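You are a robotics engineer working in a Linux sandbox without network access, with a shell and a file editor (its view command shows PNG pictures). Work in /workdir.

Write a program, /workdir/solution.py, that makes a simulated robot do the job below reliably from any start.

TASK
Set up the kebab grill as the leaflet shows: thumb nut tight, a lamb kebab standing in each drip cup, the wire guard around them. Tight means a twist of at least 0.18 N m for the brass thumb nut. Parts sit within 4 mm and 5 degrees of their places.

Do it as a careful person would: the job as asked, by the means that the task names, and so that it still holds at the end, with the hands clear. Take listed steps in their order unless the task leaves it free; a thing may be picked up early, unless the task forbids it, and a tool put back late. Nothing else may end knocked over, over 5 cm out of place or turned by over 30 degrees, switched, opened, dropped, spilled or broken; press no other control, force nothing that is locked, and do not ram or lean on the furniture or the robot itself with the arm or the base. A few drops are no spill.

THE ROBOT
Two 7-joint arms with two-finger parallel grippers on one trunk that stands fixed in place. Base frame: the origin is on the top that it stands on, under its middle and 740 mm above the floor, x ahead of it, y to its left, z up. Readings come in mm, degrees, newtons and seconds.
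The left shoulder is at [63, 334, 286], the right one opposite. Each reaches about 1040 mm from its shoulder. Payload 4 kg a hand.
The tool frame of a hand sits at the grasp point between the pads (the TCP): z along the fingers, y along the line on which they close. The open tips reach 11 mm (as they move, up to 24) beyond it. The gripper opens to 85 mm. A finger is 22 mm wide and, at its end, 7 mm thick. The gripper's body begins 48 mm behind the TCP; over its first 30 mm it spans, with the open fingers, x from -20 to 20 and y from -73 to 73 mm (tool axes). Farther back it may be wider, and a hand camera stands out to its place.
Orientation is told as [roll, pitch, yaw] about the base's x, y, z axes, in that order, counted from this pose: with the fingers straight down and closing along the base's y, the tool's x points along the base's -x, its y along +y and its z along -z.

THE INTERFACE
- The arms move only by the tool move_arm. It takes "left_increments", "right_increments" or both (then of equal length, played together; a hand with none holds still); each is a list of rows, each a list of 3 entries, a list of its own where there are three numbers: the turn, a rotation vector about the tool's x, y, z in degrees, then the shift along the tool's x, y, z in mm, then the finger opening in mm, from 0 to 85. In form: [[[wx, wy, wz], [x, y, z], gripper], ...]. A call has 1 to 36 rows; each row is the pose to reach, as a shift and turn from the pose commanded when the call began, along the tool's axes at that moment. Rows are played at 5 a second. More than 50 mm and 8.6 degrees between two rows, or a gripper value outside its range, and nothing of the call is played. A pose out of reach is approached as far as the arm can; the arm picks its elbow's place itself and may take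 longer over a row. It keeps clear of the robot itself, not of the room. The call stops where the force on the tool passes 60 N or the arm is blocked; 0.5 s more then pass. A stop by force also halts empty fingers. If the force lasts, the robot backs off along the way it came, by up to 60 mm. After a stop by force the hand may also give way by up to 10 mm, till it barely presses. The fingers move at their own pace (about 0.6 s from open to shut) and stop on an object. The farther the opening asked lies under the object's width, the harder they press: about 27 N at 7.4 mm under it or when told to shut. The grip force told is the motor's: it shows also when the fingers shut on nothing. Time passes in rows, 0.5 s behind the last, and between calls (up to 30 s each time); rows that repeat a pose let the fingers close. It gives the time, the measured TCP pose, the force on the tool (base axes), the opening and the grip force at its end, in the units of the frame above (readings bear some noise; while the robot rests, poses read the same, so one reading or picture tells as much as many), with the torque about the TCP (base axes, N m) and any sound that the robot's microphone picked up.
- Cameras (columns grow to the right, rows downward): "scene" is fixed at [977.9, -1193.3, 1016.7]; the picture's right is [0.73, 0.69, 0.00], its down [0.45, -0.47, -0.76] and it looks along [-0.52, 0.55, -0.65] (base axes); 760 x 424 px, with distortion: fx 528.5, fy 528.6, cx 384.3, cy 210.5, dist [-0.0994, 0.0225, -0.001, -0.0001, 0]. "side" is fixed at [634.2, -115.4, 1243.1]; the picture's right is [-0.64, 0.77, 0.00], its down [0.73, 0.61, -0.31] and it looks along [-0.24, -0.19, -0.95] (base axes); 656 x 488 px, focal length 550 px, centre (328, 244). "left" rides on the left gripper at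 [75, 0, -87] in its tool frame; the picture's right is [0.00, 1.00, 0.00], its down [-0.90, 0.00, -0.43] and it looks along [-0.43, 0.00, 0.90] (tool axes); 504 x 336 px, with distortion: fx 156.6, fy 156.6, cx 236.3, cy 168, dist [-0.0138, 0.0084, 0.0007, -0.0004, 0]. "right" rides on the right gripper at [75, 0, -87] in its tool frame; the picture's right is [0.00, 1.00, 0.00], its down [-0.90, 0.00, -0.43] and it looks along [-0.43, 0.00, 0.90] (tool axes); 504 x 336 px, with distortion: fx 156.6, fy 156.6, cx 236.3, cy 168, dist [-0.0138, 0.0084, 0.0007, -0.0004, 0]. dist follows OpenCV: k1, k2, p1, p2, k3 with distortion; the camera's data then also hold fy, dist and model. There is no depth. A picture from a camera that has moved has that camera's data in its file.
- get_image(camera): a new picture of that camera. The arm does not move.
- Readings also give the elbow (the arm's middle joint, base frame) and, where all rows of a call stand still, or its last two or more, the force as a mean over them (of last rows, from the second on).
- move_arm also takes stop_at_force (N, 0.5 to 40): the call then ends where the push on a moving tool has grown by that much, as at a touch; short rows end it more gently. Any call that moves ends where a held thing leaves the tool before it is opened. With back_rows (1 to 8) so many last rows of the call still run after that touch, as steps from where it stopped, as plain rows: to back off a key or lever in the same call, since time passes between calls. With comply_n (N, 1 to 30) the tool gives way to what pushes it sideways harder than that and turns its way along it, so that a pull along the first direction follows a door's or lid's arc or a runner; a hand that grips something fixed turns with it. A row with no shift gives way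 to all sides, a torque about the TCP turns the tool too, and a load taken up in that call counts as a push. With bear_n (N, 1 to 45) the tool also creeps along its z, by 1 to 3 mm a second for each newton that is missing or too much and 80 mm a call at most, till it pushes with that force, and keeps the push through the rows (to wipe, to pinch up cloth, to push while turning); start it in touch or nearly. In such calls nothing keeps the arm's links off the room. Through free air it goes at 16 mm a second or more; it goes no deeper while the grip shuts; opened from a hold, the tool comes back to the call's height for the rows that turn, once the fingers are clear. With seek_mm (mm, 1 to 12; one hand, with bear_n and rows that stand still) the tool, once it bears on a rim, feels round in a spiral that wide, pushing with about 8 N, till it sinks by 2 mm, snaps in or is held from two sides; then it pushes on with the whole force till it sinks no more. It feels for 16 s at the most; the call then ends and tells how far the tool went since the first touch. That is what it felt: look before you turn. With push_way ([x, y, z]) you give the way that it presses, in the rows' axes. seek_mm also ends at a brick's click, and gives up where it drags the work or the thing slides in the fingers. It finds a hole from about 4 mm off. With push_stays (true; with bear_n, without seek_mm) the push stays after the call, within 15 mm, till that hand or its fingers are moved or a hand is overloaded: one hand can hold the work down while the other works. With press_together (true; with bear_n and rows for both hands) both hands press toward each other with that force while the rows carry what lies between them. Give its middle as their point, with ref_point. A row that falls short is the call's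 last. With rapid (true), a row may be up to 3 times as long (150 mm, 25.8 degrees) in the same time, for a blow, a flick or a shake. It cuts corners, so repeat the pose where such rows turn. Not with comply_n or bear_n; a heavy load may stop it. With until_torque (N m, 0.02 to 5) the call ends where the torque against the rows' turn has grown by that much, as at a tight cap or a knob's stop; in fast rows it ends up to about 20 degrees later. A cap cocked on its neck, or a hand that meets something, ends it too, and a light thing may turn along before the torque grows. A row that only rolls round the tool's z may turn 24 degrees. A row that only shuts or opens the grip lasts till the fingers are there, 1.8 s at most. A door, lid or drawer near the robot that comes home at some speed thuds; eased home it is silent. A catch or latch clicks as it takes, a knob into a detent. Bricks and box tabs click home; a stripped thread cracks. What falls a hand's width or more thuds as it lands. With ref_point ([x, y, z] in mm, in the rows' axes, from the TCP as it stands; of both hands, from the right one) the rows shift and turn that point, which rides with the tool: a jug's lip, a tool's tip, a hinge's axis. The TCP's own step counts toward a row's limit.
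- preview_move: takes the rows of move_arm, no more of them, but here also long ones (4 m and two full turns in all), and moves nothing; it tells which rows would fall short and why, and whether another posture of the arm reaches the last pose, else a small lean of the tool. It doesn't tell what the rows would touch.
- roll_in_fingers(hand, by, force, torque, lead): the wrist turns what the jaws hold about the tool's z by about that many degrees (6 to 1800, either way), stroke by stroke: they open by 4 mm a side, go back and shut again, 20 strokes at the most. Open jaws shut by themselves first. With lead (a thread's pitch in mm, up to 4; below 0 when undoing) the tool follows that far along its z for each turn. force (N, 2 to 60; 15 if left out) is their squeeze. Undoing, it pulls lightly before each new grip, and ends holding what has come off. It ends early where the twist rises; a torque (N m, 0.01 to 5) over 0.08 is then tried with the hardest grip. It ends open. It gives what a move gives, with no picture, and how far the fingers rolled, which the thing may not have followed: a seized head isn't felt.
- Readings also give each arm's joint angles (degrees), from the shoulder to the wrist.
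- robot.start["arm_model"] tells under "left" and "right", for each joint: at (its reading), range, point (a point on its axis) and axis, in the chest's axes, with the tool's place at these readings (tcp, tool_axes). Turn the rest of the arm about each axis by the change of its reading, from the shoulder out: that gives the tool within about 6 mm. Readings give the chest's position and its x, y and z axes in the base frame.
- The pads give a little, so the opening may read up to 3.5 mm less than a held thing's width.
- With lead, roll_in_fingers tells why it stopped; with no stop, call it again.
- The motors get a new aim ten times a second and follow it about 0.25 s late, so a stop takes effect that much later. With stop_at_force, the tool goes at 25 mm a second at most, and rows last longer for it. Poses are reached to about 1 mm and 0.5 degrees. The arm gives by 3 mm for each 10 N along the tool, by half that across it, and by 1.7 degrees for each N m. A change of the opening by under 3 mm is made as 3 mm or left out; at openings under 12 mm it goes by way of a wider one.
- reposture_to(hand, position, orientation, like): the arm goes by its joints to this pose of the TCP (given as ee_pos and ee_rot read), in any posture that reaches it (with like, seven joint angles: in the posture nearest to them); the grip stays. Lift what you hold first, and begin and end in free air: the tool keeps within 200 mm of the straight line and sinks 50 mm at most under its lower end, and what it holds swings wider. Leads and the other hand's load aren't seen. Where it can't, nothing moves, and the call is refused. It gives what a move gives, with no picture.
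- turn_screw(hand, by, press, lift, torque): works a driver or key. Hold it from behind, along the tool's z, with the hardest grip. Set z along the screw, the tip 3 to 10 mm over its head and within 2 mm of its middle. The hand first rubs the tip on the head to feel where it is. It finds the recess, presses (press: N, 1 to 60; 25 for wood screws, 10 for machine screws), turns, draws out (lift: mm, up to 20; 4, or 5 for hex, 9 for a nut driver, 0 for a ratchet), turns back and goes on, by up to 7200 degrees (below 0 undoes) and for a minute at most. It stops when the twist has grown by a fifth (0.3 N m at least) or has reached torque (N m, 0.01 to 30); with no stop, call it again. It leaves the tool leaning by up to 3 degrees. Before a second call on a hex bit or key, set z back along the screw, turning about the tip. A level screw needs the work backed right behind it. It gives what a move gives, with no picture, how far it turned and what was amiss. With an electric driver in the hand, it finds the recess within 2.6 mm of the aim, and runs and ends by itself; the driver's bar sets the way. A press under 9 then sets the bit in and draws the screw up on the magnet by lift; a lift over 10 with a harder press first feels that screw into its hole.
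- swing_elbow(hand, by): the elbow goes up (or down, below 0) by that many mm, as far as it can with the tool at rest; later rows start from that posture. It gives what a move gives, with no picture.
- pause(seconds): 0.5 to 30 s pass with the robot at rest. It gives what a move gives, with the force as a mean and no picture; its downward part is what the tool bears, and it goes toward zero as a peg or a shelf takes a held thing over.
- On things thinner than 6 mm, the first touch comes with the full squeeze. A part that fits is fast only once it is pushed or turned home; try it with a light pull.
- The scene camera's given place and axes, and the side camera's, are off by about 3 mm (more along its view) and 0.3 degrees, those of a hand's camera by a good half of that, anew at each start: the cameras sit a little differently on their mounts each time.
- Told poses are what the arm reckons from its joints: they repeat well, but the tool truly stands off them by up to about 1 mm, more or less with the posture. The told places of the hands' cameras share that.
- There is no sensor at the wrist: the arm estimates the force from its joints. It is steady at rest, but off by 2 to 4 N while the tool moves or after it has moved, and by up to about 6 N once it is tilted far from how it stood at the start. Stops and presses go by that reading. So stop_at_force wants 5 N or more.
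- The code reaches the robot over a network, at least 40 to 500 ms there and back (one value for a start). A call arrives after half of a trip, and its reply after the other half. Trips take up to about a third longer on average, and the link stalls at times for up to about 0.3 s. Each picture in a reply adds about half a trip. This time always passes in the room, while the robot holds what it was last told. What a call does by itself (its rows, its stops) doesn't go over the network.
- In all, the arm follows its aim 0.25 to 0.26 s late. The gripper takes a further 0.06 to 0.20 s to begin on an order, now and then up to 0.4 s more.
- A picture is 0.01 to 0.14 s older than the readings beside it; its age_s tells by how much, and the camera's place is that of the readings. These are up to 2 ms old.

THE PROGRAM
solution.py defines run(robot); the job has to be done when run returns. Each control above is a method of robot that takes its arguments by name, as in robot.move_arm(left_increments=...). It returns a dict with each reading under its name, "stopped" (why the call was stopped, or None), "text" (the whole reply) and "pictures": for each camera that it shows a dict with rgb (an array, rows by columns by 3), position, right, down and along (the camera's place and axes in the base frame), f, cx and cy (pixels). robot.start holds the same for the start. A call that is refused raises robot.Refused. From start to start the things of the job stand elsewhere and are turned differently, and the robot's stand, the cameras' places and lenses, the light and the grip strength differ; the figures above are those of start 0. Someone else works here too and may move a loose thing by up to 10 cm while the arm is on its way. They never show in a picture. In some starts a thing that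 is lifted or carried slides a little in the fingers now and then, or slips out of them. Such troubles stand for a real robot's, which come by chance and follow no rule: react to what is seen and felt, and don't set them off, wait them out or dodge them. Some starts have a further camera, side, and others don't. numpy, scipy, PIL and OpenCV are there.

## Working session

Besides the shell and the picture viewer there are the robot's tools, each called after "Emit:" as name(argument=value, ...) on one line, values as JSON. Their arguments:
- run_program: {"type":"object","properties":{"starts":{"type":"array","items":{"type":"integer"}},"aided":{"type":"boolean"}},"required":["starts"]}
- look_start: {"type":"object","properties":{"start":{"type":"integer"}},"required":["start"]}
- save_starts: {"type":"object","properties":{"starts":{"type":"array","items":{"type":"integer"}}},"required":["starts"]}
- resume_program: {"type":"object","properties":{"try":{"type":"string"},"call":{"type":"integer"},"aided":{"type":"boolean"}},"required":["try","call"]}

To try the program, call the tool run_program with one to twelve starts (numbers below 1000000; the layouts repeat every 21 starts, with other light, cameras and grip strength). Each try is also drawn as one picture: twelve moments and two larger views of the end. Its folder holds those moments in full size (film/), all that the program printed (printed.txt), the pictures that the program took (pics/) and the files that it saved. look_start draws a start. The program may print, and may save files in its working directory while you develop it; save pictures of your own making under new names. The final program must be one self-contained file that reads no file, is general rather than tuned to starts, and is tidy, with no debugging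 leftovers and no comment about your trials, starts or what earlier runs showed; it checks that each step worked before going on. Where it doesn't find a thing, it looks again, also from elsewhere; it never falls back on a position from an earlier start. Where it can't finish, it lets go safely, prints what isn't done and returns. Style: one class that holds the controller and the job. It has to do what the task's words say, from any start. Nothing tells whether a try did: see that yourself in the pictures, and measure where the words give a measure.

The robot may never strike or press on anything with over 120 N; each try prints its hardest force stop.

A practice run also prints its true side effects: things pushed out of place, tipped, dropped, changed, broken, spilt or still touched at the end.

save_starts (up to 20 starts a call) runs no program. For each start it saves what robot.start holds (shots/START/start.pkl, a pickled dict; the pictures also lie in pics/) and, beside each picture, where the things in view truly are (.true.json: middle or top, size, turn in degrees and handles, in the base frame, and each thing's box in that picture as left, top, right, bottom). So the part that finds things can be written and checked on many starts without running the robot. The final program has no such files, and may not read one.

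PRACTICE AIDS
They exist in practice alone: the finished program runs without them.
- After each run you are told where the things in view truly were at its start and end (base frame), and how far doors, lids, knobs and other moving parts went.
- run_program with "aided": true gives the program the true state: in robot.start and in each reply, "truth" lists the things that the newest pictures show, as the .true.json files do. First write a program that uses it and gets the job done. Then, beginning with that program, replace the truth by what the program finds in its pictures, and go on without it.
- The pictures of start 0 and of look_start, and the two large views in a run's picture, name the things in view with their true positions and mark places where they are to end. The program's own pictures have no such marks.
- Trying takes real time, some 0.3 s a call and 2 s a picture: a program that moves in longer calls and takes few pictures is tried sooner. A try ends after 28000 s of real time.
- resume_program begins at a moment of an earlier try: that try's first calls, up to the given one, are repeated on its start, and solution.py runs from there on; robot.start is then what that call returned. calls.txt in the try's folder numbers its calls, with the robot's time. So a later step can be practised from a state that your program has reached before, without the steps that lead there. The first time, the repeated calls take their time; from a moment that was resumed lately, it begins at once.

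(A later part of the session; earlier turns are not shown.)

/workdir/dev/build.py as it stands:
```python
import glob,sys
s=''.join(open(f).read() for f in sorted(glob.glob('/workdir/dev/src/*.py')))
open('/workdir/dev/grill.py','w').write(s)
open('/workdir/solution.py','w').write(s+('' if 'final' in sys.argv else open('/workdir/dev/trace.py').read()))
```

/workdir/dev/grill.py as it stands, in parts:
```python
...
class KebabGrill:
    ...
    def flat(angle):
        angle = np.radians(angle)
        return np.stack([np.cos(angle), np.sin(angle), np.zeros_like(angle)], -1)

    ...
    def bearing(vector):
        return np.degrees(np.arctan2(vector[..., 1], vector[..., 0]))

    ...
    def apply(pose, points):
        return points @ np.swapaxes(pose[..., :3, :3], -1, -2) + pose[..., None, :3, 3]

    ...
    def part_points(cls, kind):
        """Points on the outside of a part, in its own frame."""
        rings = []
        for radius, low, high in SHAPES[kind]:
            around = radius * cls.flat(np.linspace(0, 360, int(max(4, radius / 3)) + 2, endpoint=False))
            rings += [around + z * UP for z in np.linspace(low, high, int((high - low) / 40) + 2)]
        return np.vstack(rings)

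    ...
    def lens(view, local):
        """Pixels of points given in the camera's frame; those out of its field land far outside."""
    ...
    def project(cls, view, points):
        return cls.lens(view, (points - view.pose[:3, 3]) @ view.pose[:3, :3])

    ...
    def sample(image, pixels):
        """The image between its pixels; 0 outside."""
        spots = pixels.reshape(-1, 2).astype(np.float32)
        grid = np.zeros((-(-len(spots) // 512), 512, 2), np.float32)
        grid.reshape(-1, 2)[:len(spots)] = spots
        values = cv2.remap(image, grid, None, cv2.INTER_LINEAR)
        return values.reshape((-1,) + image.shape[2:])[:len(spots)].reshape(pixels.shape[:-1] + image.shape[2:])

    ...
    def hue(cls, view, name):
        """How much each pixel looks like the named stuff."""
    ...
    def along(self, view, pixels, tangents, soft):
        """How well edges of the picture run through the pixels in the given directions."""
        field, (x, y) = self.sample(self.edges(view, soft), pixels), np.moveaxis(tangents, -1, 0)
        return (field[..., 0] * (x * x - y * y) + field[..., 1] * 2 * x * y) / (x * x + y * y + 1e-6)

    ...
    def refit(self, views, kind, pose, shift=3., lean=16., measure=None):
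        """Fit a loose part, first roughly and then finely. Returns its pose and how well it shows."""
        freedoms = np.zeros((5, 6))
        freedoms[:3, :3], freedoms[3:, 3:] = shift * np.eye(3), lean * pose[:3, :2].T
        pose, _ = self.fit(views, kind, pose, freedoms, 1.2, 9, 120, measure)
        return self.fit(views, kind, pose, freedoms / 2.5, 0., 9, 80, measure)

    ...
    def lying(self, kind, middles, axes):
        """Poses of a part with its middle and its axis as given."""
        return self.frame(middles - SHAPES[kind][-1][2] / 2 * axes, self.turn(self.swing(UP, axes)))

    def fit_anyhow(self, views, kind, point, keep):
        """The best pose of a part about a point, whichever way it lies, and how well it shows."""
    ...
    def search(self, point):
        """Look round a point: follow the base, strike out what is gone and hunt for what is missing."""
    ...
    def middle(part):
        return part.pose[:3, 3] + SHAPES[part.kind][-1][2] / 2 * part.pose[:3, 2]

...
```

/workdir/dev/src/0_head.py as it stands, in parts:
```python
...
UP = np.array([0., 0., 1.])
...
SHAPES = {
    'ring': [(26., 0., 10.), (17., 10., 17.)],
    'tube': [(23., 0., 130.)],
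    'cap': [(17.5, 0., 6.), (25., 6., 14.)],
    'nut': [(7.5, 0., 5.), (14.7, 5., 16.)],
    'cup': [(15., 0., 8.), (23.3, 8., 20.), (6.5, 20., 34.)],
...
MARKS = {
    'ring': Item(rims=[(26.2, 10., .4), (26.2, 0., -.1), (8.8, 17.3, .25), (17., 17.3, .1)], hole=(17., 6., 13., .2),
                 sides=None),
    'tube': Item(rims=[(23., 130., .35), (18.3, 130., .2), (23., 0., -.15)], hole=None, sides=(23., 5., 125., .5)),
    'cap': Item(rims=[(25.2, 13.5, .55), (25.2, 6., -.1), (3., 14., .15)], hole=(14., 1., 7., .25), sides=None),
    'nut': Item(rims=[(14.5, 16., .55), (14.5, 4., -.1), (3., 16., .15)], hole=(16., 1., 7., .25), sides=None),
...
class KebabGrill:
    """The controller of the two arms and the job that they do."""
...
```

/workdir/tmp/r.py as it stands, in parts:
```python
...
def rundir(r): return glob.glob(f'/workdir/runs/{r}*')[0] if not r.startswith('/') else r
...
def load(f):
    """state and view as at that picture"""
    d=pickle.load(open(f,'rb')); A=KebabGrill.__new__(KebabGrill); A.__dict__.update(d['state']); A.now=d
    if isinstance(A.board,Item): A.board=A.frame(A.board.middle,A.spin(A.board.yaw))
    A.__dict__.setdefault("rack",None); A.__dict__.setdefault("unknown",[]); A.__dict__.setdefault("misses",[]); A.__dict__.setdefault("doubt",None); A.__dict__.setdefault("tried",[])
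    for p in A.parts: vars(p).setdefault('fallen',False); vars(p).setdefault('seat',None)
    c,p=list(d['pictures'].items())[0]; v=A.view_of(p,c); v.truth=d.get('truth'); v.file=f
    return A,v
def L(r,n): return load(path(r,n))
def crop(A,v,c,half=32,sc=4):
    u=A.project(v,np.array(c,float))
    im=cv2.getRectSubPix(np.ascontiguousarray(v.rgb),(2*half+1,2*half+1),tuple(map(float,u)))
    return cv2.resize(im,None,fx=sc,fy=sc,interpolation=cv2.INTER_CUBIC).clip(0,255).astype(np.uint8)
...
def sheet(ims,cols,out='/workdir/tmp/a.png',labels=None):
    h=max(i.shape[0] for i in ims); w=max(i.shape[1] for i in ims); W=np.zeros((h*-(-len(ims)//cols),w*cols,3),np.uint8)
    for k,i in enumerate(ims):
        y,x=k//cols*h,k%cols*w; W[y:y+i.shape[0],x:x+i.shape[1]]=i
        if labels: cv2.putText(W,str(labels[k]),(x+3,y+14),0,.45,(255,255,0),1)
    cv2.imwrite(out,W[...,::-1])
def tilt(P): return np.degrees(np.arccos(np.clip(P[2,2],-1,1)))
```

```bash
cd /workdir/tmp && cat > n2.py <<'E'
from r import *
CASES=[('034_start13',(57,58,59),'nut',(343.8,-507.8,17),180),('034_start5',(48,49,50),'nut',(359.5,-399.1,17.3),-1),('034_start5',(57,58,59),'nut',(311.3,-324.2,17.3),180),
('034_start19',(45,46,47),'nut',(301.8,-568.1,23.5),54),('034_start19',(52,53,54),'nut',(301.8,-568.1,23.5),54),
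('033_start5',(128,129,130),'nut',(112.5,-424,8),180),('033_start19',(137,138,139),'nut',(249,-698,14.5),90),
('033_start5',(121,122,123),'ring',(210,-174,19),0),('033_start19',(130,131,132),'ring',(215,-427,19),0),('033_start13',(129,130,131),'ring',(336,-419,24),106),
('033_start13',(122,123,124),'cap',(278,-553,17),0),('033_start19',(123,124,125),'cap',(153,-465,12),18)]
if __name__=='__main__':
  ims=[];lab=[]
  for run,ns,k,mid,t in CASES:
    vs=[]
    for n in ns:
        try: A,v=L(run,n); vs.append(v)
        except IndexError: pass
    pose,s=A.fit_anyhow(vs,k,np.array(mid,float),5)
    m=pose[:3,3]+SHAPES[k][-1][2]/2*pose[:3,2]
    p2,s2=A.refit(vs,k,A.lying(k,m,-pose[:3,2]),3.,6.,A.outline)
    print(run,ns,k,t,'-> tilt %.0f %.2f   other way %.0f %.2f'%(tilt(pose),s,tilt(p2),s2),m)
    for v in vs: ims.append(crop(A,v,m,26,3)); lab.append(f'{k} {t}')
  sheet(ims,9,labels=lab)
E
python ../dev/build.py; python n2.py
```

```text
034_start13 (57, 58, 59) nut 180 -> tilt 0 0.61   other way 177 0.59 [ 343.9 -507.8   16.7]
034_start5 (48, 49, 50) nut -1 -> tilt 0 0.62   other way 175 0.55 [ 359.5 -399.2   17.3]
034_start5 (57, 58, 59) nut 180 -> tilt 0 0.69   other way 178 0.59 [ 311.3 -324.2   17.3]
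034_start19 (45, 46, 47) nut 54 -> tilt 55 0.58   other way 123 0.37 [ 301.8 -568.1   23.5]
034_start19 (52, 53, 54) nut 54 -> tilt 55 0.59   other way 122 0.35 [ 301.9 -568.1   23.3]
033_start5 (128, 129, 130) nut 180 -> tilt 175 0.61   other way 0 0.59 [ 112.8 -424.2    9. ]
033_start19 (137, 138, 139) nut 90 -> tilt 92 0.43   other way 90 0.35 [ 248.7 -697.4   14.7]
033_start5 (121, 122, 123) ring 0 -> tilt 3 0.78   other way 180 0.67 [ 210.6 -172.8   19.1]
033_start19 (130, 131, 132) ring 0 -> tilt 3 0.69   other way 180 0.57 [ 216.1 -427.    19.2]
033_start13 (129, 130, 131) ring 106 -> tilt 107 0.59   other way 73 0.44 [ 335.7 -418.9   24.4]
033_start13 (122, 123, 124) cap 0 -> tilt 2 0.84   other way 175 0.55 [ 277.3 -552.5   16.9]
033_start19 (123, 124, 125) cap 18 -> tilt 18 0.77   other way 171 0.46 [ 153.1 -464.1   12.4]
```

View /workdir/tmp/a.png

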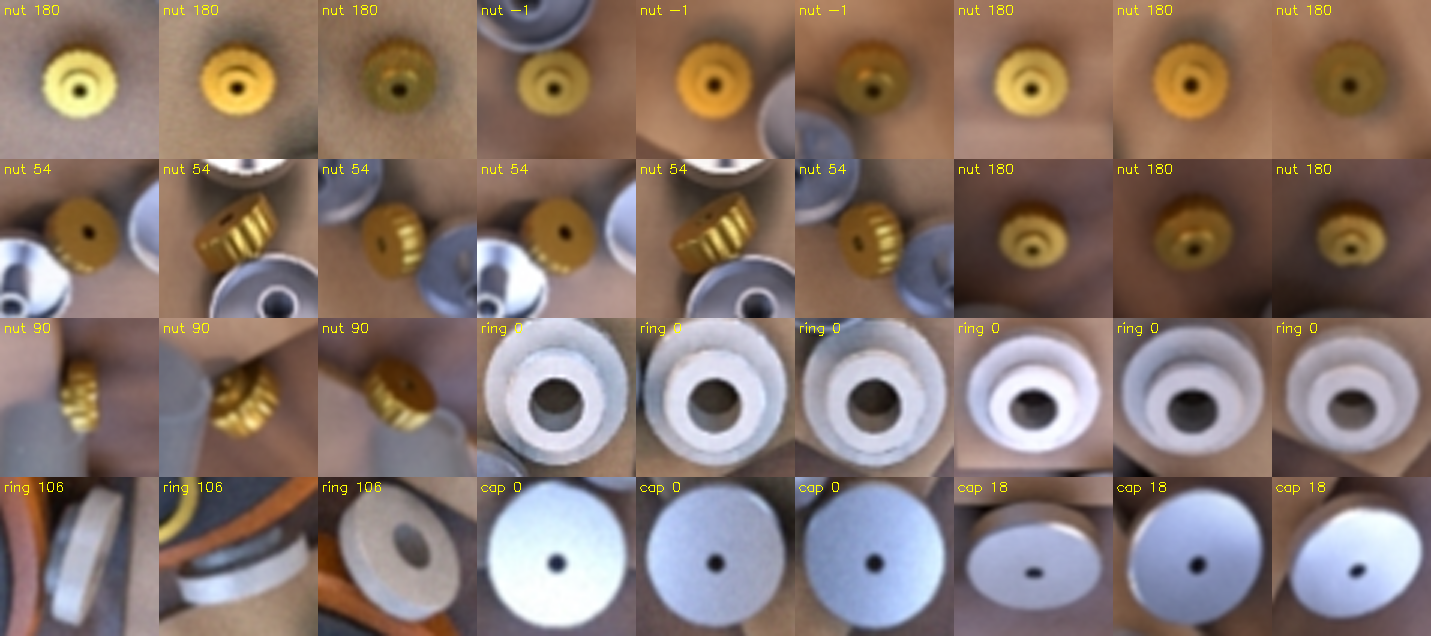

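```bash
cd /workdir/tmp && cat > n3.py <<'E'
from n2 import *
BORE={'ring':8.8,'cap':3.,'nut':3.,'cup':4.}
def outline(self, view, kind, poses, soft=0.):
        local = (np.linalg.inv(view.pose) @ poses).astype(np.float32)
        eye = np.linalg.inv(local)[:, None, :3, 3]
        height, inner, outer, _ = MARKS[kind].hole
        face = (eye[..., 2:] > height / 2) * height * UP
        points, steps = [], []
        for radius, low, high in sorted(SHAPES[kind])[::-1]:
            rim = radius * self.flat(np.linspace(0., 360., int(6 + .8 * radius), endpoint=False)) + 0 * eye
            graze = np.degrees(np.arccos(np.minimum(radius / np.hypot(eye[..., 0], eye[..., 1]), 1.)))
            heights = np.linspace(low, high, 5)[1:-1, None] * UP
            points += [rim + low * UP, rim + high * UP]
            points += [radius * self.flat(self.bearing(eye) + side * graze) + heights for side in (-1, 1)]
            steps += 2 * [np.cross(UP, rim) * 2 * np.pi / rim.shape[1]] + 2 * [0 * (eye + heights) + (high - low) / 3 * UP]
        main=sum(p.shape[1] for p in points[:4])
        rim=BORE[kind]*self.flat(np.arange(0,360,36.))+0*eye
        points.append(rim+face); steps.append(np.cross(UP,rim)*2*np.pi/10*HW*3/BORE[kind])
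        points, steps = (np.concatenate(rows, axis=1).astype(np.float32) for rows in (points, steps))
        rays, shown = eye - points, True
        nearest = -np.sum((points * rays)[..., :2], -1) / (np.sum(rays[..., :2] ** 2, -1) + 1e-6)
        for radius, low, high in SHAPES[kind]:
            enter, leave = np.sort([(z - points[..., 2]) / rays[..., 2] for z in (low + .3, high - .3)], axis=0)
            passing = points + np.clip(nearest, np.maximum(enter, 0), leave)[..., None] * rays
            shown &= (leave <= 0) | (np.hypot(passing[..., 0], passing[..., 1]) > radius - .3)
        pixels = self.lens(view, self.apply(local, points))
        tangents = self.lens(view, self.apply(local, points + steps / 10)) - pixels
        weights = shown * np.linalg.norm(tangents, axis=-1)
        tot=weights.sum(axis=1); less=weights[:,main:-10].sum(axis=1)*DISC
        edges = (weights * self.along(view, pixels, tangents, soft)).sum(axis=1) / (tot-less + 1e-6)
        hole, wall = (self.sample(self.hue(view, 'light'), self.lens(view, self.apply(local, radius * self.flat(np.arange(0., 360., 45.)) + face)))
                      for radius in (inner, outer))
        square = (eye[:, 0, 2] - height / 2) / np.linalg.norm(eye[:, 0], axis=1)
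        share = .2 * np.clip(2 * (square if kind == 'cup' else abs(square)) - .4, 0, 1)
        sunk = self.sunk(poses, self.part_points(kind), -3.)
        return ((edges + share * np.tanh((wall - hole) / .3).mean(axis=1)) / (1 + .8 * share)
                - .04 * np.clip(sunk - .7, 0, 10) - .01 * np.clip(-sunk - 2, 0, 10))
KebabGrill.outline=outline
CASES[1]=CASES[1][:4]+(180,)
# upright nuts: take pictures
data=[]
for run,ns,k,mid,t in CASES:
    vs=[]
    for n in ns:
        try: A,v=L(run,n); vs.append(v)
        except IndexError: pass
    data.append((A,vs,k,np.array(mid,float),t))
for run in sorted(glob.glob('/workdir/runs/03[24]*')):
  for k in ('nut','cap','ring'):
    fs=sorted(glob.glob(run+f'/*take_{k}.pkl'))[:2]
    if len(fs)==2 and (k=='nut' or '034' in run):
        vs=[load(f)[1] for f in fs]; A=load(fs[1])[0]; p=[p for p in A.parts if p.kind==k][0]; data.append((A,vs,k,A.middle(p),round(tilt(p.pose))))
for HW,DISC in ((0,0),(2,0),(2,.4),(2,.7),(1,.7)):
  out=[]
  for A,vs,k,mid,t in data:
    pose,s=A.fit_anyhow(vs,k,mid,3)
    m=pose[:3,3]+SHAPES[k][-1][2]/2*pose[:3,2]
    p2,s2=A.refit(vs,k,A.lying(k,m,-pose[:3,2]),3.,6.,A.outline)
    out.append(f"{k[0]}{t}:{'' if abs(tilt(pose)-t)<25 else 'XX'}{100*s:.0f}-{100*(s-s2):.0f}")
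  print(HW,DISC,' '.join(out),flush=True)
E
time python n3.py
```

```text
0 0 n180:XX61-2 n180:XX62-7 n180:XX69-11 n54:58-21 n54:59-24 n180:61-2 n90:43-7 r0:78-11 r0:69-11 r106:59-15 c0:83-28 c18:77-31 n0:82-25 n12:81-23 n0:77-18 n40:71-20 n0:79-22 c12:83-29 r0:73-9 n0:83-24 c0:81-27 r0:69-12 n0:80-26 c0:82-34 r0:76-20
2 0 n180:XX63-2 n180:XX64-7 n180:XX70-10 n54:58-25 n54:59-26 n180:62-4 n90:40-8 r0:78-10 r0:70-8 r106:59-17 c0:83-28 c18:77-31 n0:80-22 n12:80-22 n0:75-16 n40:71-21 n0:77-20 c12:81-28 r0:74-8 n0:81-21 c0:80-27 r0:70-13 n0:78-29 c0:81-34 r0:78-15
2 0.4 n180:67-4 n180:XX64-2 n180:XX70-4 n54:59-21 n54:60-22 n180:68-10 n90:42-8 r0:89-21 r0:79-18 r106:63-16 c0:83-21 c18:77-26 n0:80-17 n12:80-16 n0:75-11 n40:71-16 n0:77-15 c12:81-21 r0:85-19 n0:81-15 c0:80-20 r0:80-27 n0:78-25 c0:81-28 r0:89-28
2 0.7 n180:73-9 n180:68-3 n180:72-2 n54:60-18 n54:61-19 n180:74-16 n90:45-7 r0:100-31 r0:89-29 r106:67-14 c0:83-14 c18:77-20 n0:80-11 n12:80-11 n0:75-5 n40:71-12 n0:77-9 c12:81-15 r0:97-30 n0:81-9 c0:80-13 r0:90-30 n0:78-21 c0:81-21 r0:101-40
1 0.7 n180:73-11 n180:68-4 n180:72-2 n54:61-16 n54:61-17 n180:74-17 n90:47-6 r0:101-32 r0:89-31 r106:68-13 c0:83-14 c18:77-20 n0:81-12 n12:80-11 n0:76-5 n40:71-11 n0:78-10 c12:82-14 r0:97-33 n0:82-9 c0:80-12 r0:90-32 n0:78-17 c0:82-20 r0:101-43
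real	2m52.230s
user	2m51.614s
sys	0m0.848s
```

```bash
cd /workdir/tmp && cat > n4.py <<'E'
from n2 import *
CASES[1]=CASES[1][:4]+(180,)
data=[]
for run,ns,k,mid,t in CASES:
    vs=[]
    for n in ns:
        try: A,v=L(run,n); vs.append(v)
        except IndexError: pass
    data.append((A,vs,k,np.array(mid,float),t))
for run in sorted(glob.glob('/workdir/runs/03[24]*')):
  for k in ('nut','cap','ring'):
    fs=sorted(glob.glob(run+f'/*take_{k}.pkl'))[:2]
    if len(fs)==2 and (k=='nut' or '034' in run):
        vs=[load(f)[1] for f in fs]; A=load(fs[1])[0]; p=[p for p in A.parts if p.kind==k][0]; data.append((A,vs,k,A.middle(p),round(tilt(p.pose))))
for A,vs,k,mid,t in data:
    pose,s=A.fit_anyhow(vs,k,mid,3)
    m=pose[:3,3]+SHAPES[k][-1][2]/2*pose[:3,2]
    p2,s2=A.refit(vs,k,A.lying(k,m,-pose[:3,2]),3.,6.,A.outline)
    sign=1 if k=='ring' else -1
    P=pose if pose[2,2]*sign>p2[2,2]*sign else p2   # collar up
    r,z={'ring':(17,17),'cap':(17.5,0),'nut':(7.5,0)}[k]
    o=[]
    for v in vs:
        e=[]
        for zz in (z,z+(-6 if k=='ring' else 5)*.5):
            px=A.project(v,A.apply(P,r*A.flat(np.arange(0,360,12.))+zz*UP))
            e.append(A.along(v,px,np.roll(px,1,0)-np.roll(px,-1,0),0.).mean())
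        o.append('%.2f/%.2f'%tuple(e))
    print(k,t,'collar up' if (t<90)==(k=='ring') else 'collar down',o)
E
time python n4.py
```

```text
nut 180 collar up ['0.18/0.09', '0.23/0.21', '0.15/0.05']
nut 180 collar up ['0.18/0.17', '0.16/0.14', '0.14/0.10']
nut 180 collar up ['0.14/0.12', '0.14/0.14', '0.08/0.06']
nut 54 collar down ['0.17/0.03', '0.18/0.28', '0.22/0.23']
nut 54 collar down ['0.15/0.02', '0.24/0.33', '0.20/0.16']
nut 180 collar up ['0.28/0.12', '0.19/0.19', '0.26/0.16']
nut 90 collar up ['0.37/-0.05', '0.12/0.20', '0.20/0.17']
ring 0 collar up ['0.58/0.57', '0.61/0.58', '0.55/0.55']
ring 0 collar up ['0.41/0.33', '0.47/0.39', '0.47/0.47']
ring 106 collar down ['0.18/0.26', '-0.07/0.29', '0.37/0.10']
cap 0 collar down ['0.02/0.02', '0.00/0.01', '0.02/0.02']
cap 18 collar down ['0.22/0.12', '0.02/0.02', '0.12/0.02']
nut 0 collar down ['0.02/0.02', '0.04/0.01']
nut 12 collar down ['0.00/0.01', '0.00/0.00']
nut 0 collar down ['0.00/0.00', '0.01/0.01']
nut 40 collar down ['0.03/0.01', '0.01/0.01']
nut 0 collar down ['0.02/0.02', '0.02/0.00']
cap 12 collar down ['-0.01/-0.01', '0.03/0.01']
ring 0 collar up ['0.51/0.52', '0.41/0.37']
nut 0 collar down ['0.00/-0.00', '0.01/0.01']
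cap 0 collar down ['0.00/0.00', '0.00/-0.02']
ring 0 collar up ['0.48/0.53', '0.53/0.28']
nut 0 collar down ['0.02/0.01', '0.05/-0.00']
cap 0 collar down ['-0.01/-0.01', '0.16/0.00']
ring 0 collar up ['0.63/0.63', '0.52/0.33']
real	0m36.335s
user	0m35.921s
sys	0m0.584s
```

```bash
cd /workdir && for r in runs/034*; do echo $r; grep "parts\|-- \|!!" $r/log.txt | cut -c1-520 | head -16; done
```

```text
runs/034_start13
[113|24] parts ([394.0, -590.0], 0) ([395.0, -104.0], -1) kebab[ 308.5 -134.6   10. ]/0:1.13 kebab[336.4 -75.6  10. ]/0:1.11 kebab[398.9 -75.7  10. ]/0:1.04 kebab[458.4 -83.1  10. ]/0:1.00 kebab[ 420.9 -132.3   10. ]/0:0.99 kebab[ 480.4 -126.9   10. ]/0:0.96 cap[ 277.3 -549.2   11. ]/3:0.88 kebab[ 361.1 -127.4   10. ]/0:0.83 ring[ 313.6 -477.6   11.2]/3:0.80 nut[ 337.7 -616.     8.9]/2:0.80 cup[ 476.2 -728.6    9.8]/3:0.80 cup[ 325.5 -780.7    0.1]/3:0.78 cup[ 393.9 -550.6    8.6]/3:0.73 cup[ 230.4 -629.8    0.5]/3
[255|28] !! follow raised RuntimeError('the right hand was stopped on its way (let go)')
[257|28] -- unload 40 nut[ 372.6 -531.5  133.4]/0
[264|29] -- gone kebab[ 308.5 -134.6   10. ]/0 [0. 2.]
[370|65] -- search [ 372.7 -531.5  141.4] 59 fallen ['cup[ 525.8 -486.1    7.3]/26', 'nut[ 343.8 -507.8    8.5]/0'] missing ['kebab']
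[833|66] !! bring raised RuntimeError('the nut does not sit as it should')
[922|86] -- search [ 344.8 -299.2  204. ] 78 fallen ['cup[ 525.8 -486.1    7.3]/26', 'nut[ 412.4 -299.4   47.9]/4'] missing []
[922|96] !! choose raised RuntimeError('no hand gets a grip on a nut')
[1014|115] -- search [ 412.2 -300.    55.9] 94 fallen ['cup[ 525.8 -486.1    7.3]/26', 'nut[ 412.2 -300.1   47.4]/1'] missing []
[1014|124] !! choose raised RuntimeError('no hand gets a grip on a nut')
[1113|141] -- search [ 412.1 -300.2   55.4] 110 fallen ['cup[ 525.8 -486.1    7.3]/26', 'nut[ 282.9 -331.3   48.4]/10'] missing []
[1113|151] !! choose raised RuntimeError('no hand gets a grip on a nut')
[1134|152] -- gone kebab[ 420.9 -132.3   10. ]/0 [60.  0.]
[1274|181] -- search [ 283.  -329.9   56.3] 138 fallen ['cup[ 525.8 -486.1    7.3]/26', 'nut[ 282.6 -331.6   48.7]/12'] missing ['kebab']
[1274|193] !! choose raised RuntimeError('no hand gets a grip on a nut')
[1420|218] -- search [ 283.8 -330.5   56.6] 160 fallen ['cup[ 525.8 -486.1    7.3]/26', 'nut[ 103.2 -358.3   14.7]/89'] missing ['kebab']
runs/034_start19
[117|23] parts ([295.0, -539.0], 0) ([295.0, -53.0], -1) kebab[208.2 -83.4  10. ]/0:1.18 kebab[298.7 -24.5  10. ]/0:1.16 kebab[236.2 -24.5  10. ]/0:1.16 kebab[358.2 -32.5  10. ]/0:1.15 kebab[320.9 -81.1  10. ]/0:1.12 kebab[380.2 -76.7  10. ]/0:1.06 kebab[260.8 -76.6  10. ]/0:1.00 cap[ 215.2 -501.6   11. ]/1:0.89 ring[ 216.1 -427.3   12. ]/2:0.80 nut[ 299.2 -698.8    1.4]/12:0.78 cup[ 311.  -607.5    9.4]/4:0.77 cup[ 282.  -540.6    9.8]/1:0.76 cup[ 432.1 -699.     0.5]/4:0.71 tube[ 220.8 -676.9    9.8]/0:0.68 cup[ 
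[267|28] !! follow raised RuntimeError('the right hand was stopped on its way (let go)')
[270|28] -- unload 40 nut[ 298.3 -573.5  120.6]/0
[307|37] -- search [ 298.3 -573.5  128.6] 47 fallen ['nut[ 296.1 -564.9   18.8]/54'] missing []
[307|47] !! choose raised RuntimeError('no hand gets a grip on a nut')
[360|56] -- search [ 301.8 -568.1   23.5] 54 fallen ['nut[ 296.4 -564.6   18.4]/54'] missing []
[360|67] !! choose raised RuntimeError('no hand gets a grip on a nut')
[412|75] -- search [ 301.9 -568.1   23.1] 61 fallen ['nut[ 296.3 -564.8   18.8]/55'] missing []
[412|82] !! choose raised RuntimeError('no hand gets a grip on a nut')
[462|90] -- search [ 301.9 -568.1   23.4] 68 fallen ['nut[ 296.5 -564.8   18.6]/55'] missing []
[462|98] !! choose raised RuntimeError('no hand gets a grip on a nut')
[511|104] -- search [ 302.  -568.2   23.3] 75 fallen ['nut[ 296.3 -564.9   18.5]/55'] missing []
[511|115] !! choose raised RuntimeError('no hand gets a grip on a nut')
[562|122] -- search [ 301.8 -568.4   23.1] 82 fallen ['nut[ 295.9 -564.9   18.7]/55'] missing []
[562|132] !! choose raised RuntimeError('no hand gets a grip on a nut')
[615|140] -- search [ 301.6 -568.2   23.3] 89 fallen ['nut[ 296.2 -564.6   18.2]/54'] missing []
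runs/034_start5
[153|24] parts ([295.0, -290.0], 0) ([295.0, 196.0], -1) kebab[298.5 225.5  10. ]/0:1.13 kebab[208.6 164.5  10. ]/0:1.13 kebab[235.9 225.5  10. ]/0:1.12 kebab[358.1 217.2  10. ]/0:1.09 kebab[380.5 172.5  10. ]/0:1.01 kebab[260.6 172.9  10. ]/0:0.98 kebab[320.6 167.   10. ]/0:0.96 cap[ 151.1 -267.     0.9]/5:0.84 ring[ 214.2 -177.4    8.5]/3:0.81 tube[ 273.6 -486.9    0.8]/0:0.81 nut[ 134.2 -461.1   -0.9]/7:0.77 cup[ 401.1 -390.3    9.2]/1:0.75 cup[ 371.8 -493.1    0.6]/2:0.74 cup[ 296.3 -252.7    8. ]/3:0.73 cup[ 2
[360|30] !! follow raised RuntimeError('the right hand was stopped on its way (let go)')
[364|30] -- unload 40 nut[ 286.6 -395.1  113.3]/20
[374|31] -- gone cup[ 277.6 -397.     9.4]/2 [12.  8. 14.  6.]
[434|53] -- search [ 285.  -392.9  120.8] 50 fallen ['cup[ 290.9 -399.1   10.9]/3', 'nut[ 359.5 -399.1    9.3]/0'] missing []
[457|53] !! take raised RuntimeError('the fingers did not get hold of the nut')
[489|63] -- search [ 360.3 -398.2   16.6] 59 fallen ['cup[ 290.9 -399.1   10.9]/3', 'nut[ 311.3 -324.2    9.3]/0'] missing []
[525|64] lower height 3.6 op 28.0 F [-0.2, 0.8, -0.1] stop stopped in row 8 (right han !! HIGH
[531|64] lower height 4.0 op 28.0 F [-1.2, 0.6, -2.6] stop stopped in row 9 (right han !! HIGH
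[947|64] !! bring raised RuntimeError('the nut does not sit as it should')
[1087|87] -- search [244.    2.1 204. ] 78 fallen ['cup[ 290.9 -399.1   10.9]/3', 'nut[312.9   0.8  47.9]/5'] missing []
[1087|102] !! choose raised RuntimeError('no hand gets a grip on a nut')
[1255|124] -- search [312.3   0.4  55.9] 94 fallen ['cup[ 290.9 -399.1   10.9]/3', 'nut[228.9  66.6  48.9]/12'] missing []
[1255|144] !! choose raised RuntimeError('no hand gets a grip on a nut')
[1290|146] -- gone kebab[380.5 172.5  10. ]/0 [30. 42.]
[1452|174] -- search [230.6  66.7  56.7] 116 fallen ['cup[ 290.9 -399.1   10.9]/3', 'nut[229.4  66.8  48.4]/8'] missing ['kebab']
```

```bash
cd /workdir && grep "parts" runs/034_start13/log.txt | cut -c380-900; cd tmp; python - <<'E'
from r import *
A,v=L('034_start13',44); print(A.grill, [ (p.kind,p.pose[:3,3].round().tolist()) for p in A.parts if p.kind=='cup'])
for t in v.truth or []: print(t)
ims=[]
for n in (51,52,53):
    A,v=L('034_start13',n); ims.append(crop(A,v,(533,-486,22),50,3))
for n in (41,42,43,44):
    A,v=L('034_start13',n); ims.append(v.rgb.astype(np.uint8))
sheet(ims,3)
E
```

```text
   8.9]/2:0.80 cup[ 476.2 -728.6    9.8]/3:0.80 cup[ 325.5 -780.7    0.1]/3:0.78 cup[ 393.9 -550.6    8.6]/3:0.73 cup[ 230.4 -629.8    0.5]/3:0.73 cup[ 442.5 -625.1    8.3]/2:0.72 tube[ 361.3 -692.4    9.7]/0:0.69 cup[ 508.2 -556.7   11.3]/1:0.68 guard[371.2 119.5   0.5]/1:0.51
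[ 344.3 -299.3    0. ] [('cup', [476.0, -729.0, 10.0]), ('cup', [325.0, -781.0, 0.0]), ('cup', [394.0, -551.0, 9.0]), ('cup', [230.0, -630.0, 0.0]), ('cup', [443.0, -625.0, 8.0]), ('cup', [508.0, -557.0, 11.0])]
{'name': 'orange grill base', 'centre': [345.0, -300.0, 102.0], 'size': [214.0, 214.0, 204.0], 'yaw': 90.0, 'tilt': 0, 'foot_top_z': [0.0, 204.0]}
{'name': 'ceramic ring', 'centre': [345.0, -300.0, 57.0], 'size': [52.0, 49.0, 17.0], 'yaw': 160.0, 'tilt': 0, 'foot_top_z': [48.0, 65.0]}
{'name': 'glass tube', 'centre': [345.0, -301.0, 123.0], 'size': [46.0, 46.0, 130.0], 'yaw': 143.0, 'tilt': 0, 'foot_top_z': [58.0, 188.0]}
{'name': 'tube cap', 'centre': [345.0, -300.0, 189.0], 'size': [50.0, 48.0, 14.0], 'yaw': -37.0, 'tilt': 0, 'foot_top_z': [182.0, 196.0]}
{'name': 'drip cup', 'centre': [233.0, -630.0, 17.0], 'size': [47.0, 45.0, 34.0], 'yaw': 138.0, 'tilt': 0, 'foot_top_z': [0.0, 34.0]}
{'name': 'lamb kebab', 'centre': [483.0, -129.0, 100.0], 'size': [27.0, 27.0, 180.0], 'yaw': 90.0, 'tilt': 2, 'foot_top_z': [9.0, 191.0]}
{'name': 'drip cup', 'centre': [443.0, -627.0, 27.0], 'size': [47.0, 45.0, 34.0], 'yaw': -139.0, 'tilt': 0, 'foot_top_z': [10.0, 44.0]}
{'name': 'lamb kebab', 'centre': [423.0, -132.0, 100.0], 'size': [27.0, 27.0, 180.0], 'yaw': 140.0, 'tilt': 1, 'foot_top_z': [10.0, 190.0]}
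{'name': 'drip cup', 'centre': [509.0, -557.0, 27.0], 'size': [47.0, 45.0, 34.0], 'yaw': -88.0, 'tilt': 0, 'foot_top_z': [10.0, 44.0]}
{'name': 'lamb kebab', 'centre': [363.0, -129.0, 100.0], 'size': [27.0, 27.0, 180.0], 'yaw': -170.0, 'tilt': 2, 'foot_top_z': [9.0, 191.0]}
{'name': 'drip cup', 'centre': [533.0, -486.0, 22.0], 'size': [47.0, 45.0, 34.0], 'yaw': -129.0, 'tilt': 33, 'foot_top_z': [-10.0, 54.0]}
{'name': 'lamb kebab', 'centre': [307.0, -133.0, 100.0], 'size': [27.0, 27.0, 180.0], 'yaw': -120.0, 'tilt': 2, 'foot_top_z': [10.0, 190.0]}
{'name': 'drip cup', 'centre': [477.0, -728.0, 27.0], 'size': [47.0, 45.0, 34.0], 'yaw': 1.0, 'tilt': 0, 'foot_top_z': [10.0, 44.0]}
{'name': 'lamb kebab', 'centre': [457.0, -81.0, 100.0], 'size': [27.0, 27.0, 180.0], 'yaw': -70.0, 'tilt': 2, 'foot_top_z': [9.0, 191.0]}
{'name': 'drip cup', 'centre': [327.0, -781.0, 17.0], 'size': [47.0, 45.0, 34.0], 'yaw': 70.0, 'tilt': 0, 'foot_top_z': [0.0, 34.0]}
{'name': 'lamb kebab', 'centre': [397.0, -77.0, 100.0], 'size': [27.0, 27.0, 180.0], 'yaw': -20.0, 'tilt': 2, 'foot_top_z': [9.0, 191.0]}
```

View /workdir/tmp/a.png

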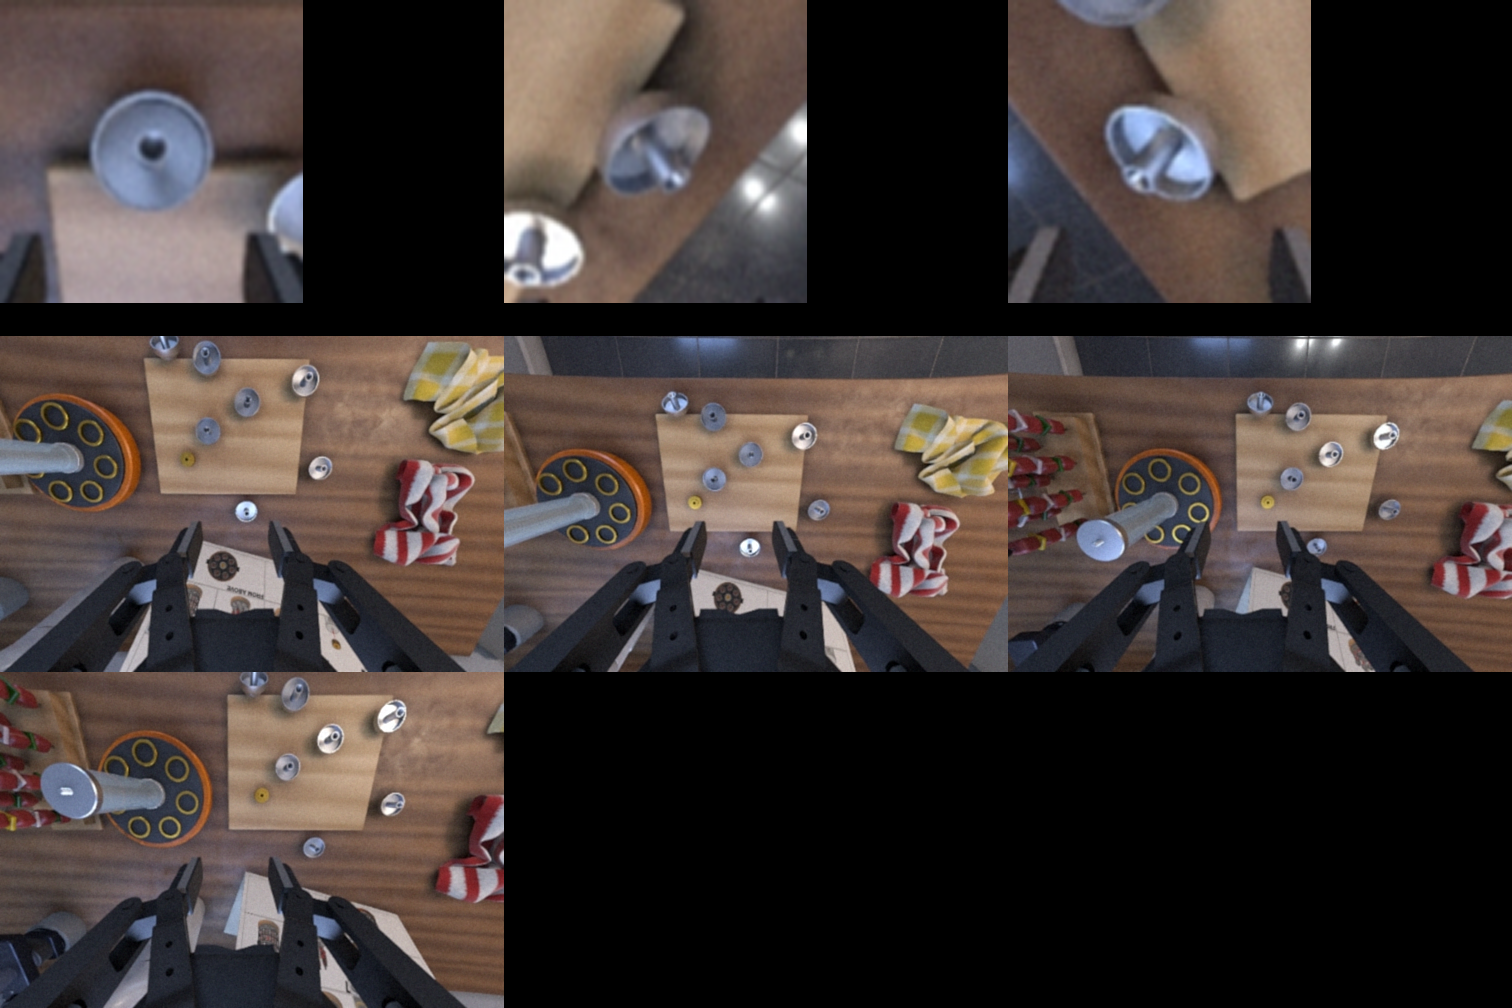

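```bash
cd /workdir/tmp && cat > n5.py <<'E'
from n2 import *
def br(A,vs,pose):
    rings = np.multiply.outer([.4,.55, .7], 14.7 * A.flat(np.arange(0., 360., 20.))).reshape(-1, 3)
    pts=A.apply(pose,rings+10.5*UP)
    return ' '.join('%.2f(%.2f/%.2f)'%(np.mean(A.sample(A.hue(v,'brass'),A.project(v,pts))>np.median(A.hue(v,'brass'))+.15),np.median(A.sample(A.hue(v,'brass'),A.project(v,pts))),np.median(A.hue(v,'brass'))) for v in vs)
for run,ns,k,mid,t in CASES:
    if k!='nut': continue
    vs=[L(run,n)[1] for n in ns]; A=L(run,ns[0])[0]
    pose,s=A.fit_anyhow(vs,k,np.array(mid,float),2); print('TRUE',run,'%.2f'%s,br(A,vs,pose))
import re
for run in ('034_start13','034_start5','034_start19'):
    seen=[]
    for l in open(rundir(run)+'/log.txt'):
        m=re.search(r'anyhow \[(.*?)\] nut.*mid \[(.*?)\] (\S+)',l)
        if m:
            ns=eval('['+m[1]+']'); mid=np.array(m[2].split(),float)
            close=ns==sorted(ns) and len(ns)==3 and ns[2]-ns[0]==2
            if float(m[3])<.36 or any(np.linalg.norm(mid-q)<15 and c==close for q,c in seen) or len(seen)>11: continue
            seen.append((mid,close)); vs=[L(run,n)[1] for n in ns]; A=L(run,ns[0])[0]
            pose,s=A.fit_anyhow(vs,'nut',mid,1); print(run[4:],'close' if close else 'far',mid,m[3],br(A,vs,pose))
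E
python n5.py
```

```text
TRUE 034_start13 0.61 1.00(0.39/0.12) 1.00(0.62/-0.03) 1.00(0.47/0.01)
TRUE 034_start5 0.62 1.00(0.50/0.17) 1.00(0.67/0.05) 1.00(0.52/0.07)
TRUE 034_start5 0.69 1.00(0.51/0.20) 1.00(0.65/0.05) 1.00(0.51/0.05)
TRUE 034_start19 0.58 1.00(0.56/0.13) 1.00(0.52/0.03) 1.00(0.58/-0.02)
TRUE 034_start19 0.59 1.00(0.57/0.13) 1.00(0.51/0.04) 1.00(0.58/-0.02)
TRUE 033_start5 0.61 1.00(0.50/0.10) 1.00(0.55/0.04) 1.00(0.50/0.10)
TRUE 033_start19 0.43 1.00(0.48/0.03) 1.00(0.52/-0.02) 1.00(0.60/-0.00)
start13 far [ 343.2 -507.9   17.4] 0.74 1.00(0.51/0.07) 1.00(0.45/0.02) 1.00(0.45/0.11)
start13 far [ 571.8 -497.    18.5] 0.38 0.00(-0.15/0.02) 0.00(-0.26/0.03)
start13 close [ 343.8 -507.8   16.5] 0.61 1.00(0.39/0.12) 1.00(0.62/-0.03) 1.00(0.47/0.01)
start13 far [ 125.9 -340.4    9.9] 0.36 0.93(0.21/0.01) 0.50(0.22/0.07)
start13 far [ 386.3 -352.9   55.5] 0.54 0.00(-0.28/0.07) 0.00(-0.26/0.01) 0.00(-0.19/0.03)
start13 close [ 412.1 -299.3   56.3] 0.48 0.00(-0.26/0.07) 0.00(-0.22/0.03) 0.00(-0.20/0.02)
start13 close [ 386.1 -353.2   56.3] 0.39 0.00(-0.36/0.10) 0.00(-0.20/-0.08) 0.00(-0.29/-0.09)
start13 far [ 328.5 -233.4   58.3] 0.39 0.00(-0.32/0.04) 1.00(0.46/0.08) 0.09(-0.33/-0.04)
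start13 far [ 386.5 -246.5   55.7] 0.52 0.00(-0.28/0.04) 0.00(-0.35/-0.04) 0.00(-0.28/0.08)
start13 far [ 328.8 -366.    58.4] 0.40 0.00(-0.32/0.08) 1.00(0.49/0.04) 0.09(-0.30/-0.01)
start13 far [ 412.  -299.6   55.6] 0.51 0.00(-0.22/0.04) 0.00(-0.26/0.08) 0.00(-0.28/-0.04)
start13 close [ 387.3 -246.4   56.7] 0.39 0.00(-0.38/0.06) 0.09(-0.21/-0.11) 0.00(-0.28/-0.08)
start5 far [ 359.2 -399.1   17.5] 0.71 1.00(0.52/0.08) 1.00(0.65/0.08) 1.00(0.53/0.16)
start5 far [ 365.2 -656.1   13.5] 0.46 1.00(0.60/0.08) 1.00(0.61/0.16) 1.00(0.57/0.08)
start5 far [ 406.3 -663.2   13.1] 0.43 1.00(0.53/0.08) 1.00(0.50/0.16) 1.00(0.52/0.08)
start5 far [ 473.4 -117.2   17.4] 0.38 0.00(0.17/0.08) 0.00(0.21/0.08)
start5 far [ 473.1 -159.5   18.8] 0.40 0.00(0.16/0.08) 0.00(0.19/0.08)
start5 close [ 359.5 -399.1   17.3] 0.62 1.00(0.50/0.17) 1.00(0.67/0.05) 1.00(0.52/0.07)
start5 far [ 311.3 -324.7   17.4] 0.68 1.00(0.52/0.10) 1.00(0.49/0.02) 1.00(0.50/0.11)
start5 close [ 311.3 -324.2   17.3] 0.69 1.00(0.51/0.20) 1.00(0.65/0.05) 1.00(0.51/0.05)
start5 far [286.4  54.5  55.8] 0.50 0.00(-0.25/0.06) 0.00(-0.20/0.04) 0.00(-0.24/0.09)
start5 far [312.1   0.8  55.7] 0.49 0.00(-0.23/0.09) 0.00(-0.19/0.06) 0.00(-0.19/0.06)
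start5 far [286.2 -52.5  55.4] 0.50 0.00(-0.25/0.09) 0.00(-0.20/0.06) 0.00(-0.16/0.06)
start5 far [296.2 -92.   16.9] 0.36 1.00(0.69/0.09) 1.00(0.70/0.06) 0.98(0.45/0.06)
start19 far [ 302.1 -567.4   24.3] 0.54 1.00(0.54/0.10) 1.00(0.62/0.12) 1.00(0.59/-0.05)
start19 far [ 313.8 -323.4   17.4] 0.37 1.00(0.87/-0.05) 1.00(0.80/0.10) 1.00(0.88/-0.04)
start19 far [ 236.7 -349.7   18.5] 0.36 1.00(0.82/0.10) 1.00(0.79/-0.05) 1.00(0.90/0.12)
start19 far [ 474.3 -621.8   18.1] 0.39 1.00(0.24/-0.04) 1.00(0.22/-0.05)
start19 far [ 476.2 -352.3   18.1] 0.36 1.00(0.13/-0.05) 1.00(0.18/-0.04)
start19 far [ 474.5 -586.3   18.2] 0.38 1.00(0.20/-0.04) 1.00(0.21/-0.05)
start19 close [ 301.8 -568.1   23.5] 0.58 1.00(0.56/0.13) 1.00(0.52/0.03) 1.00(0.58/-0.02)
start19 far [ 115.6 -354.4   16.1] 0.44 0.00(0.21/0.12)
```

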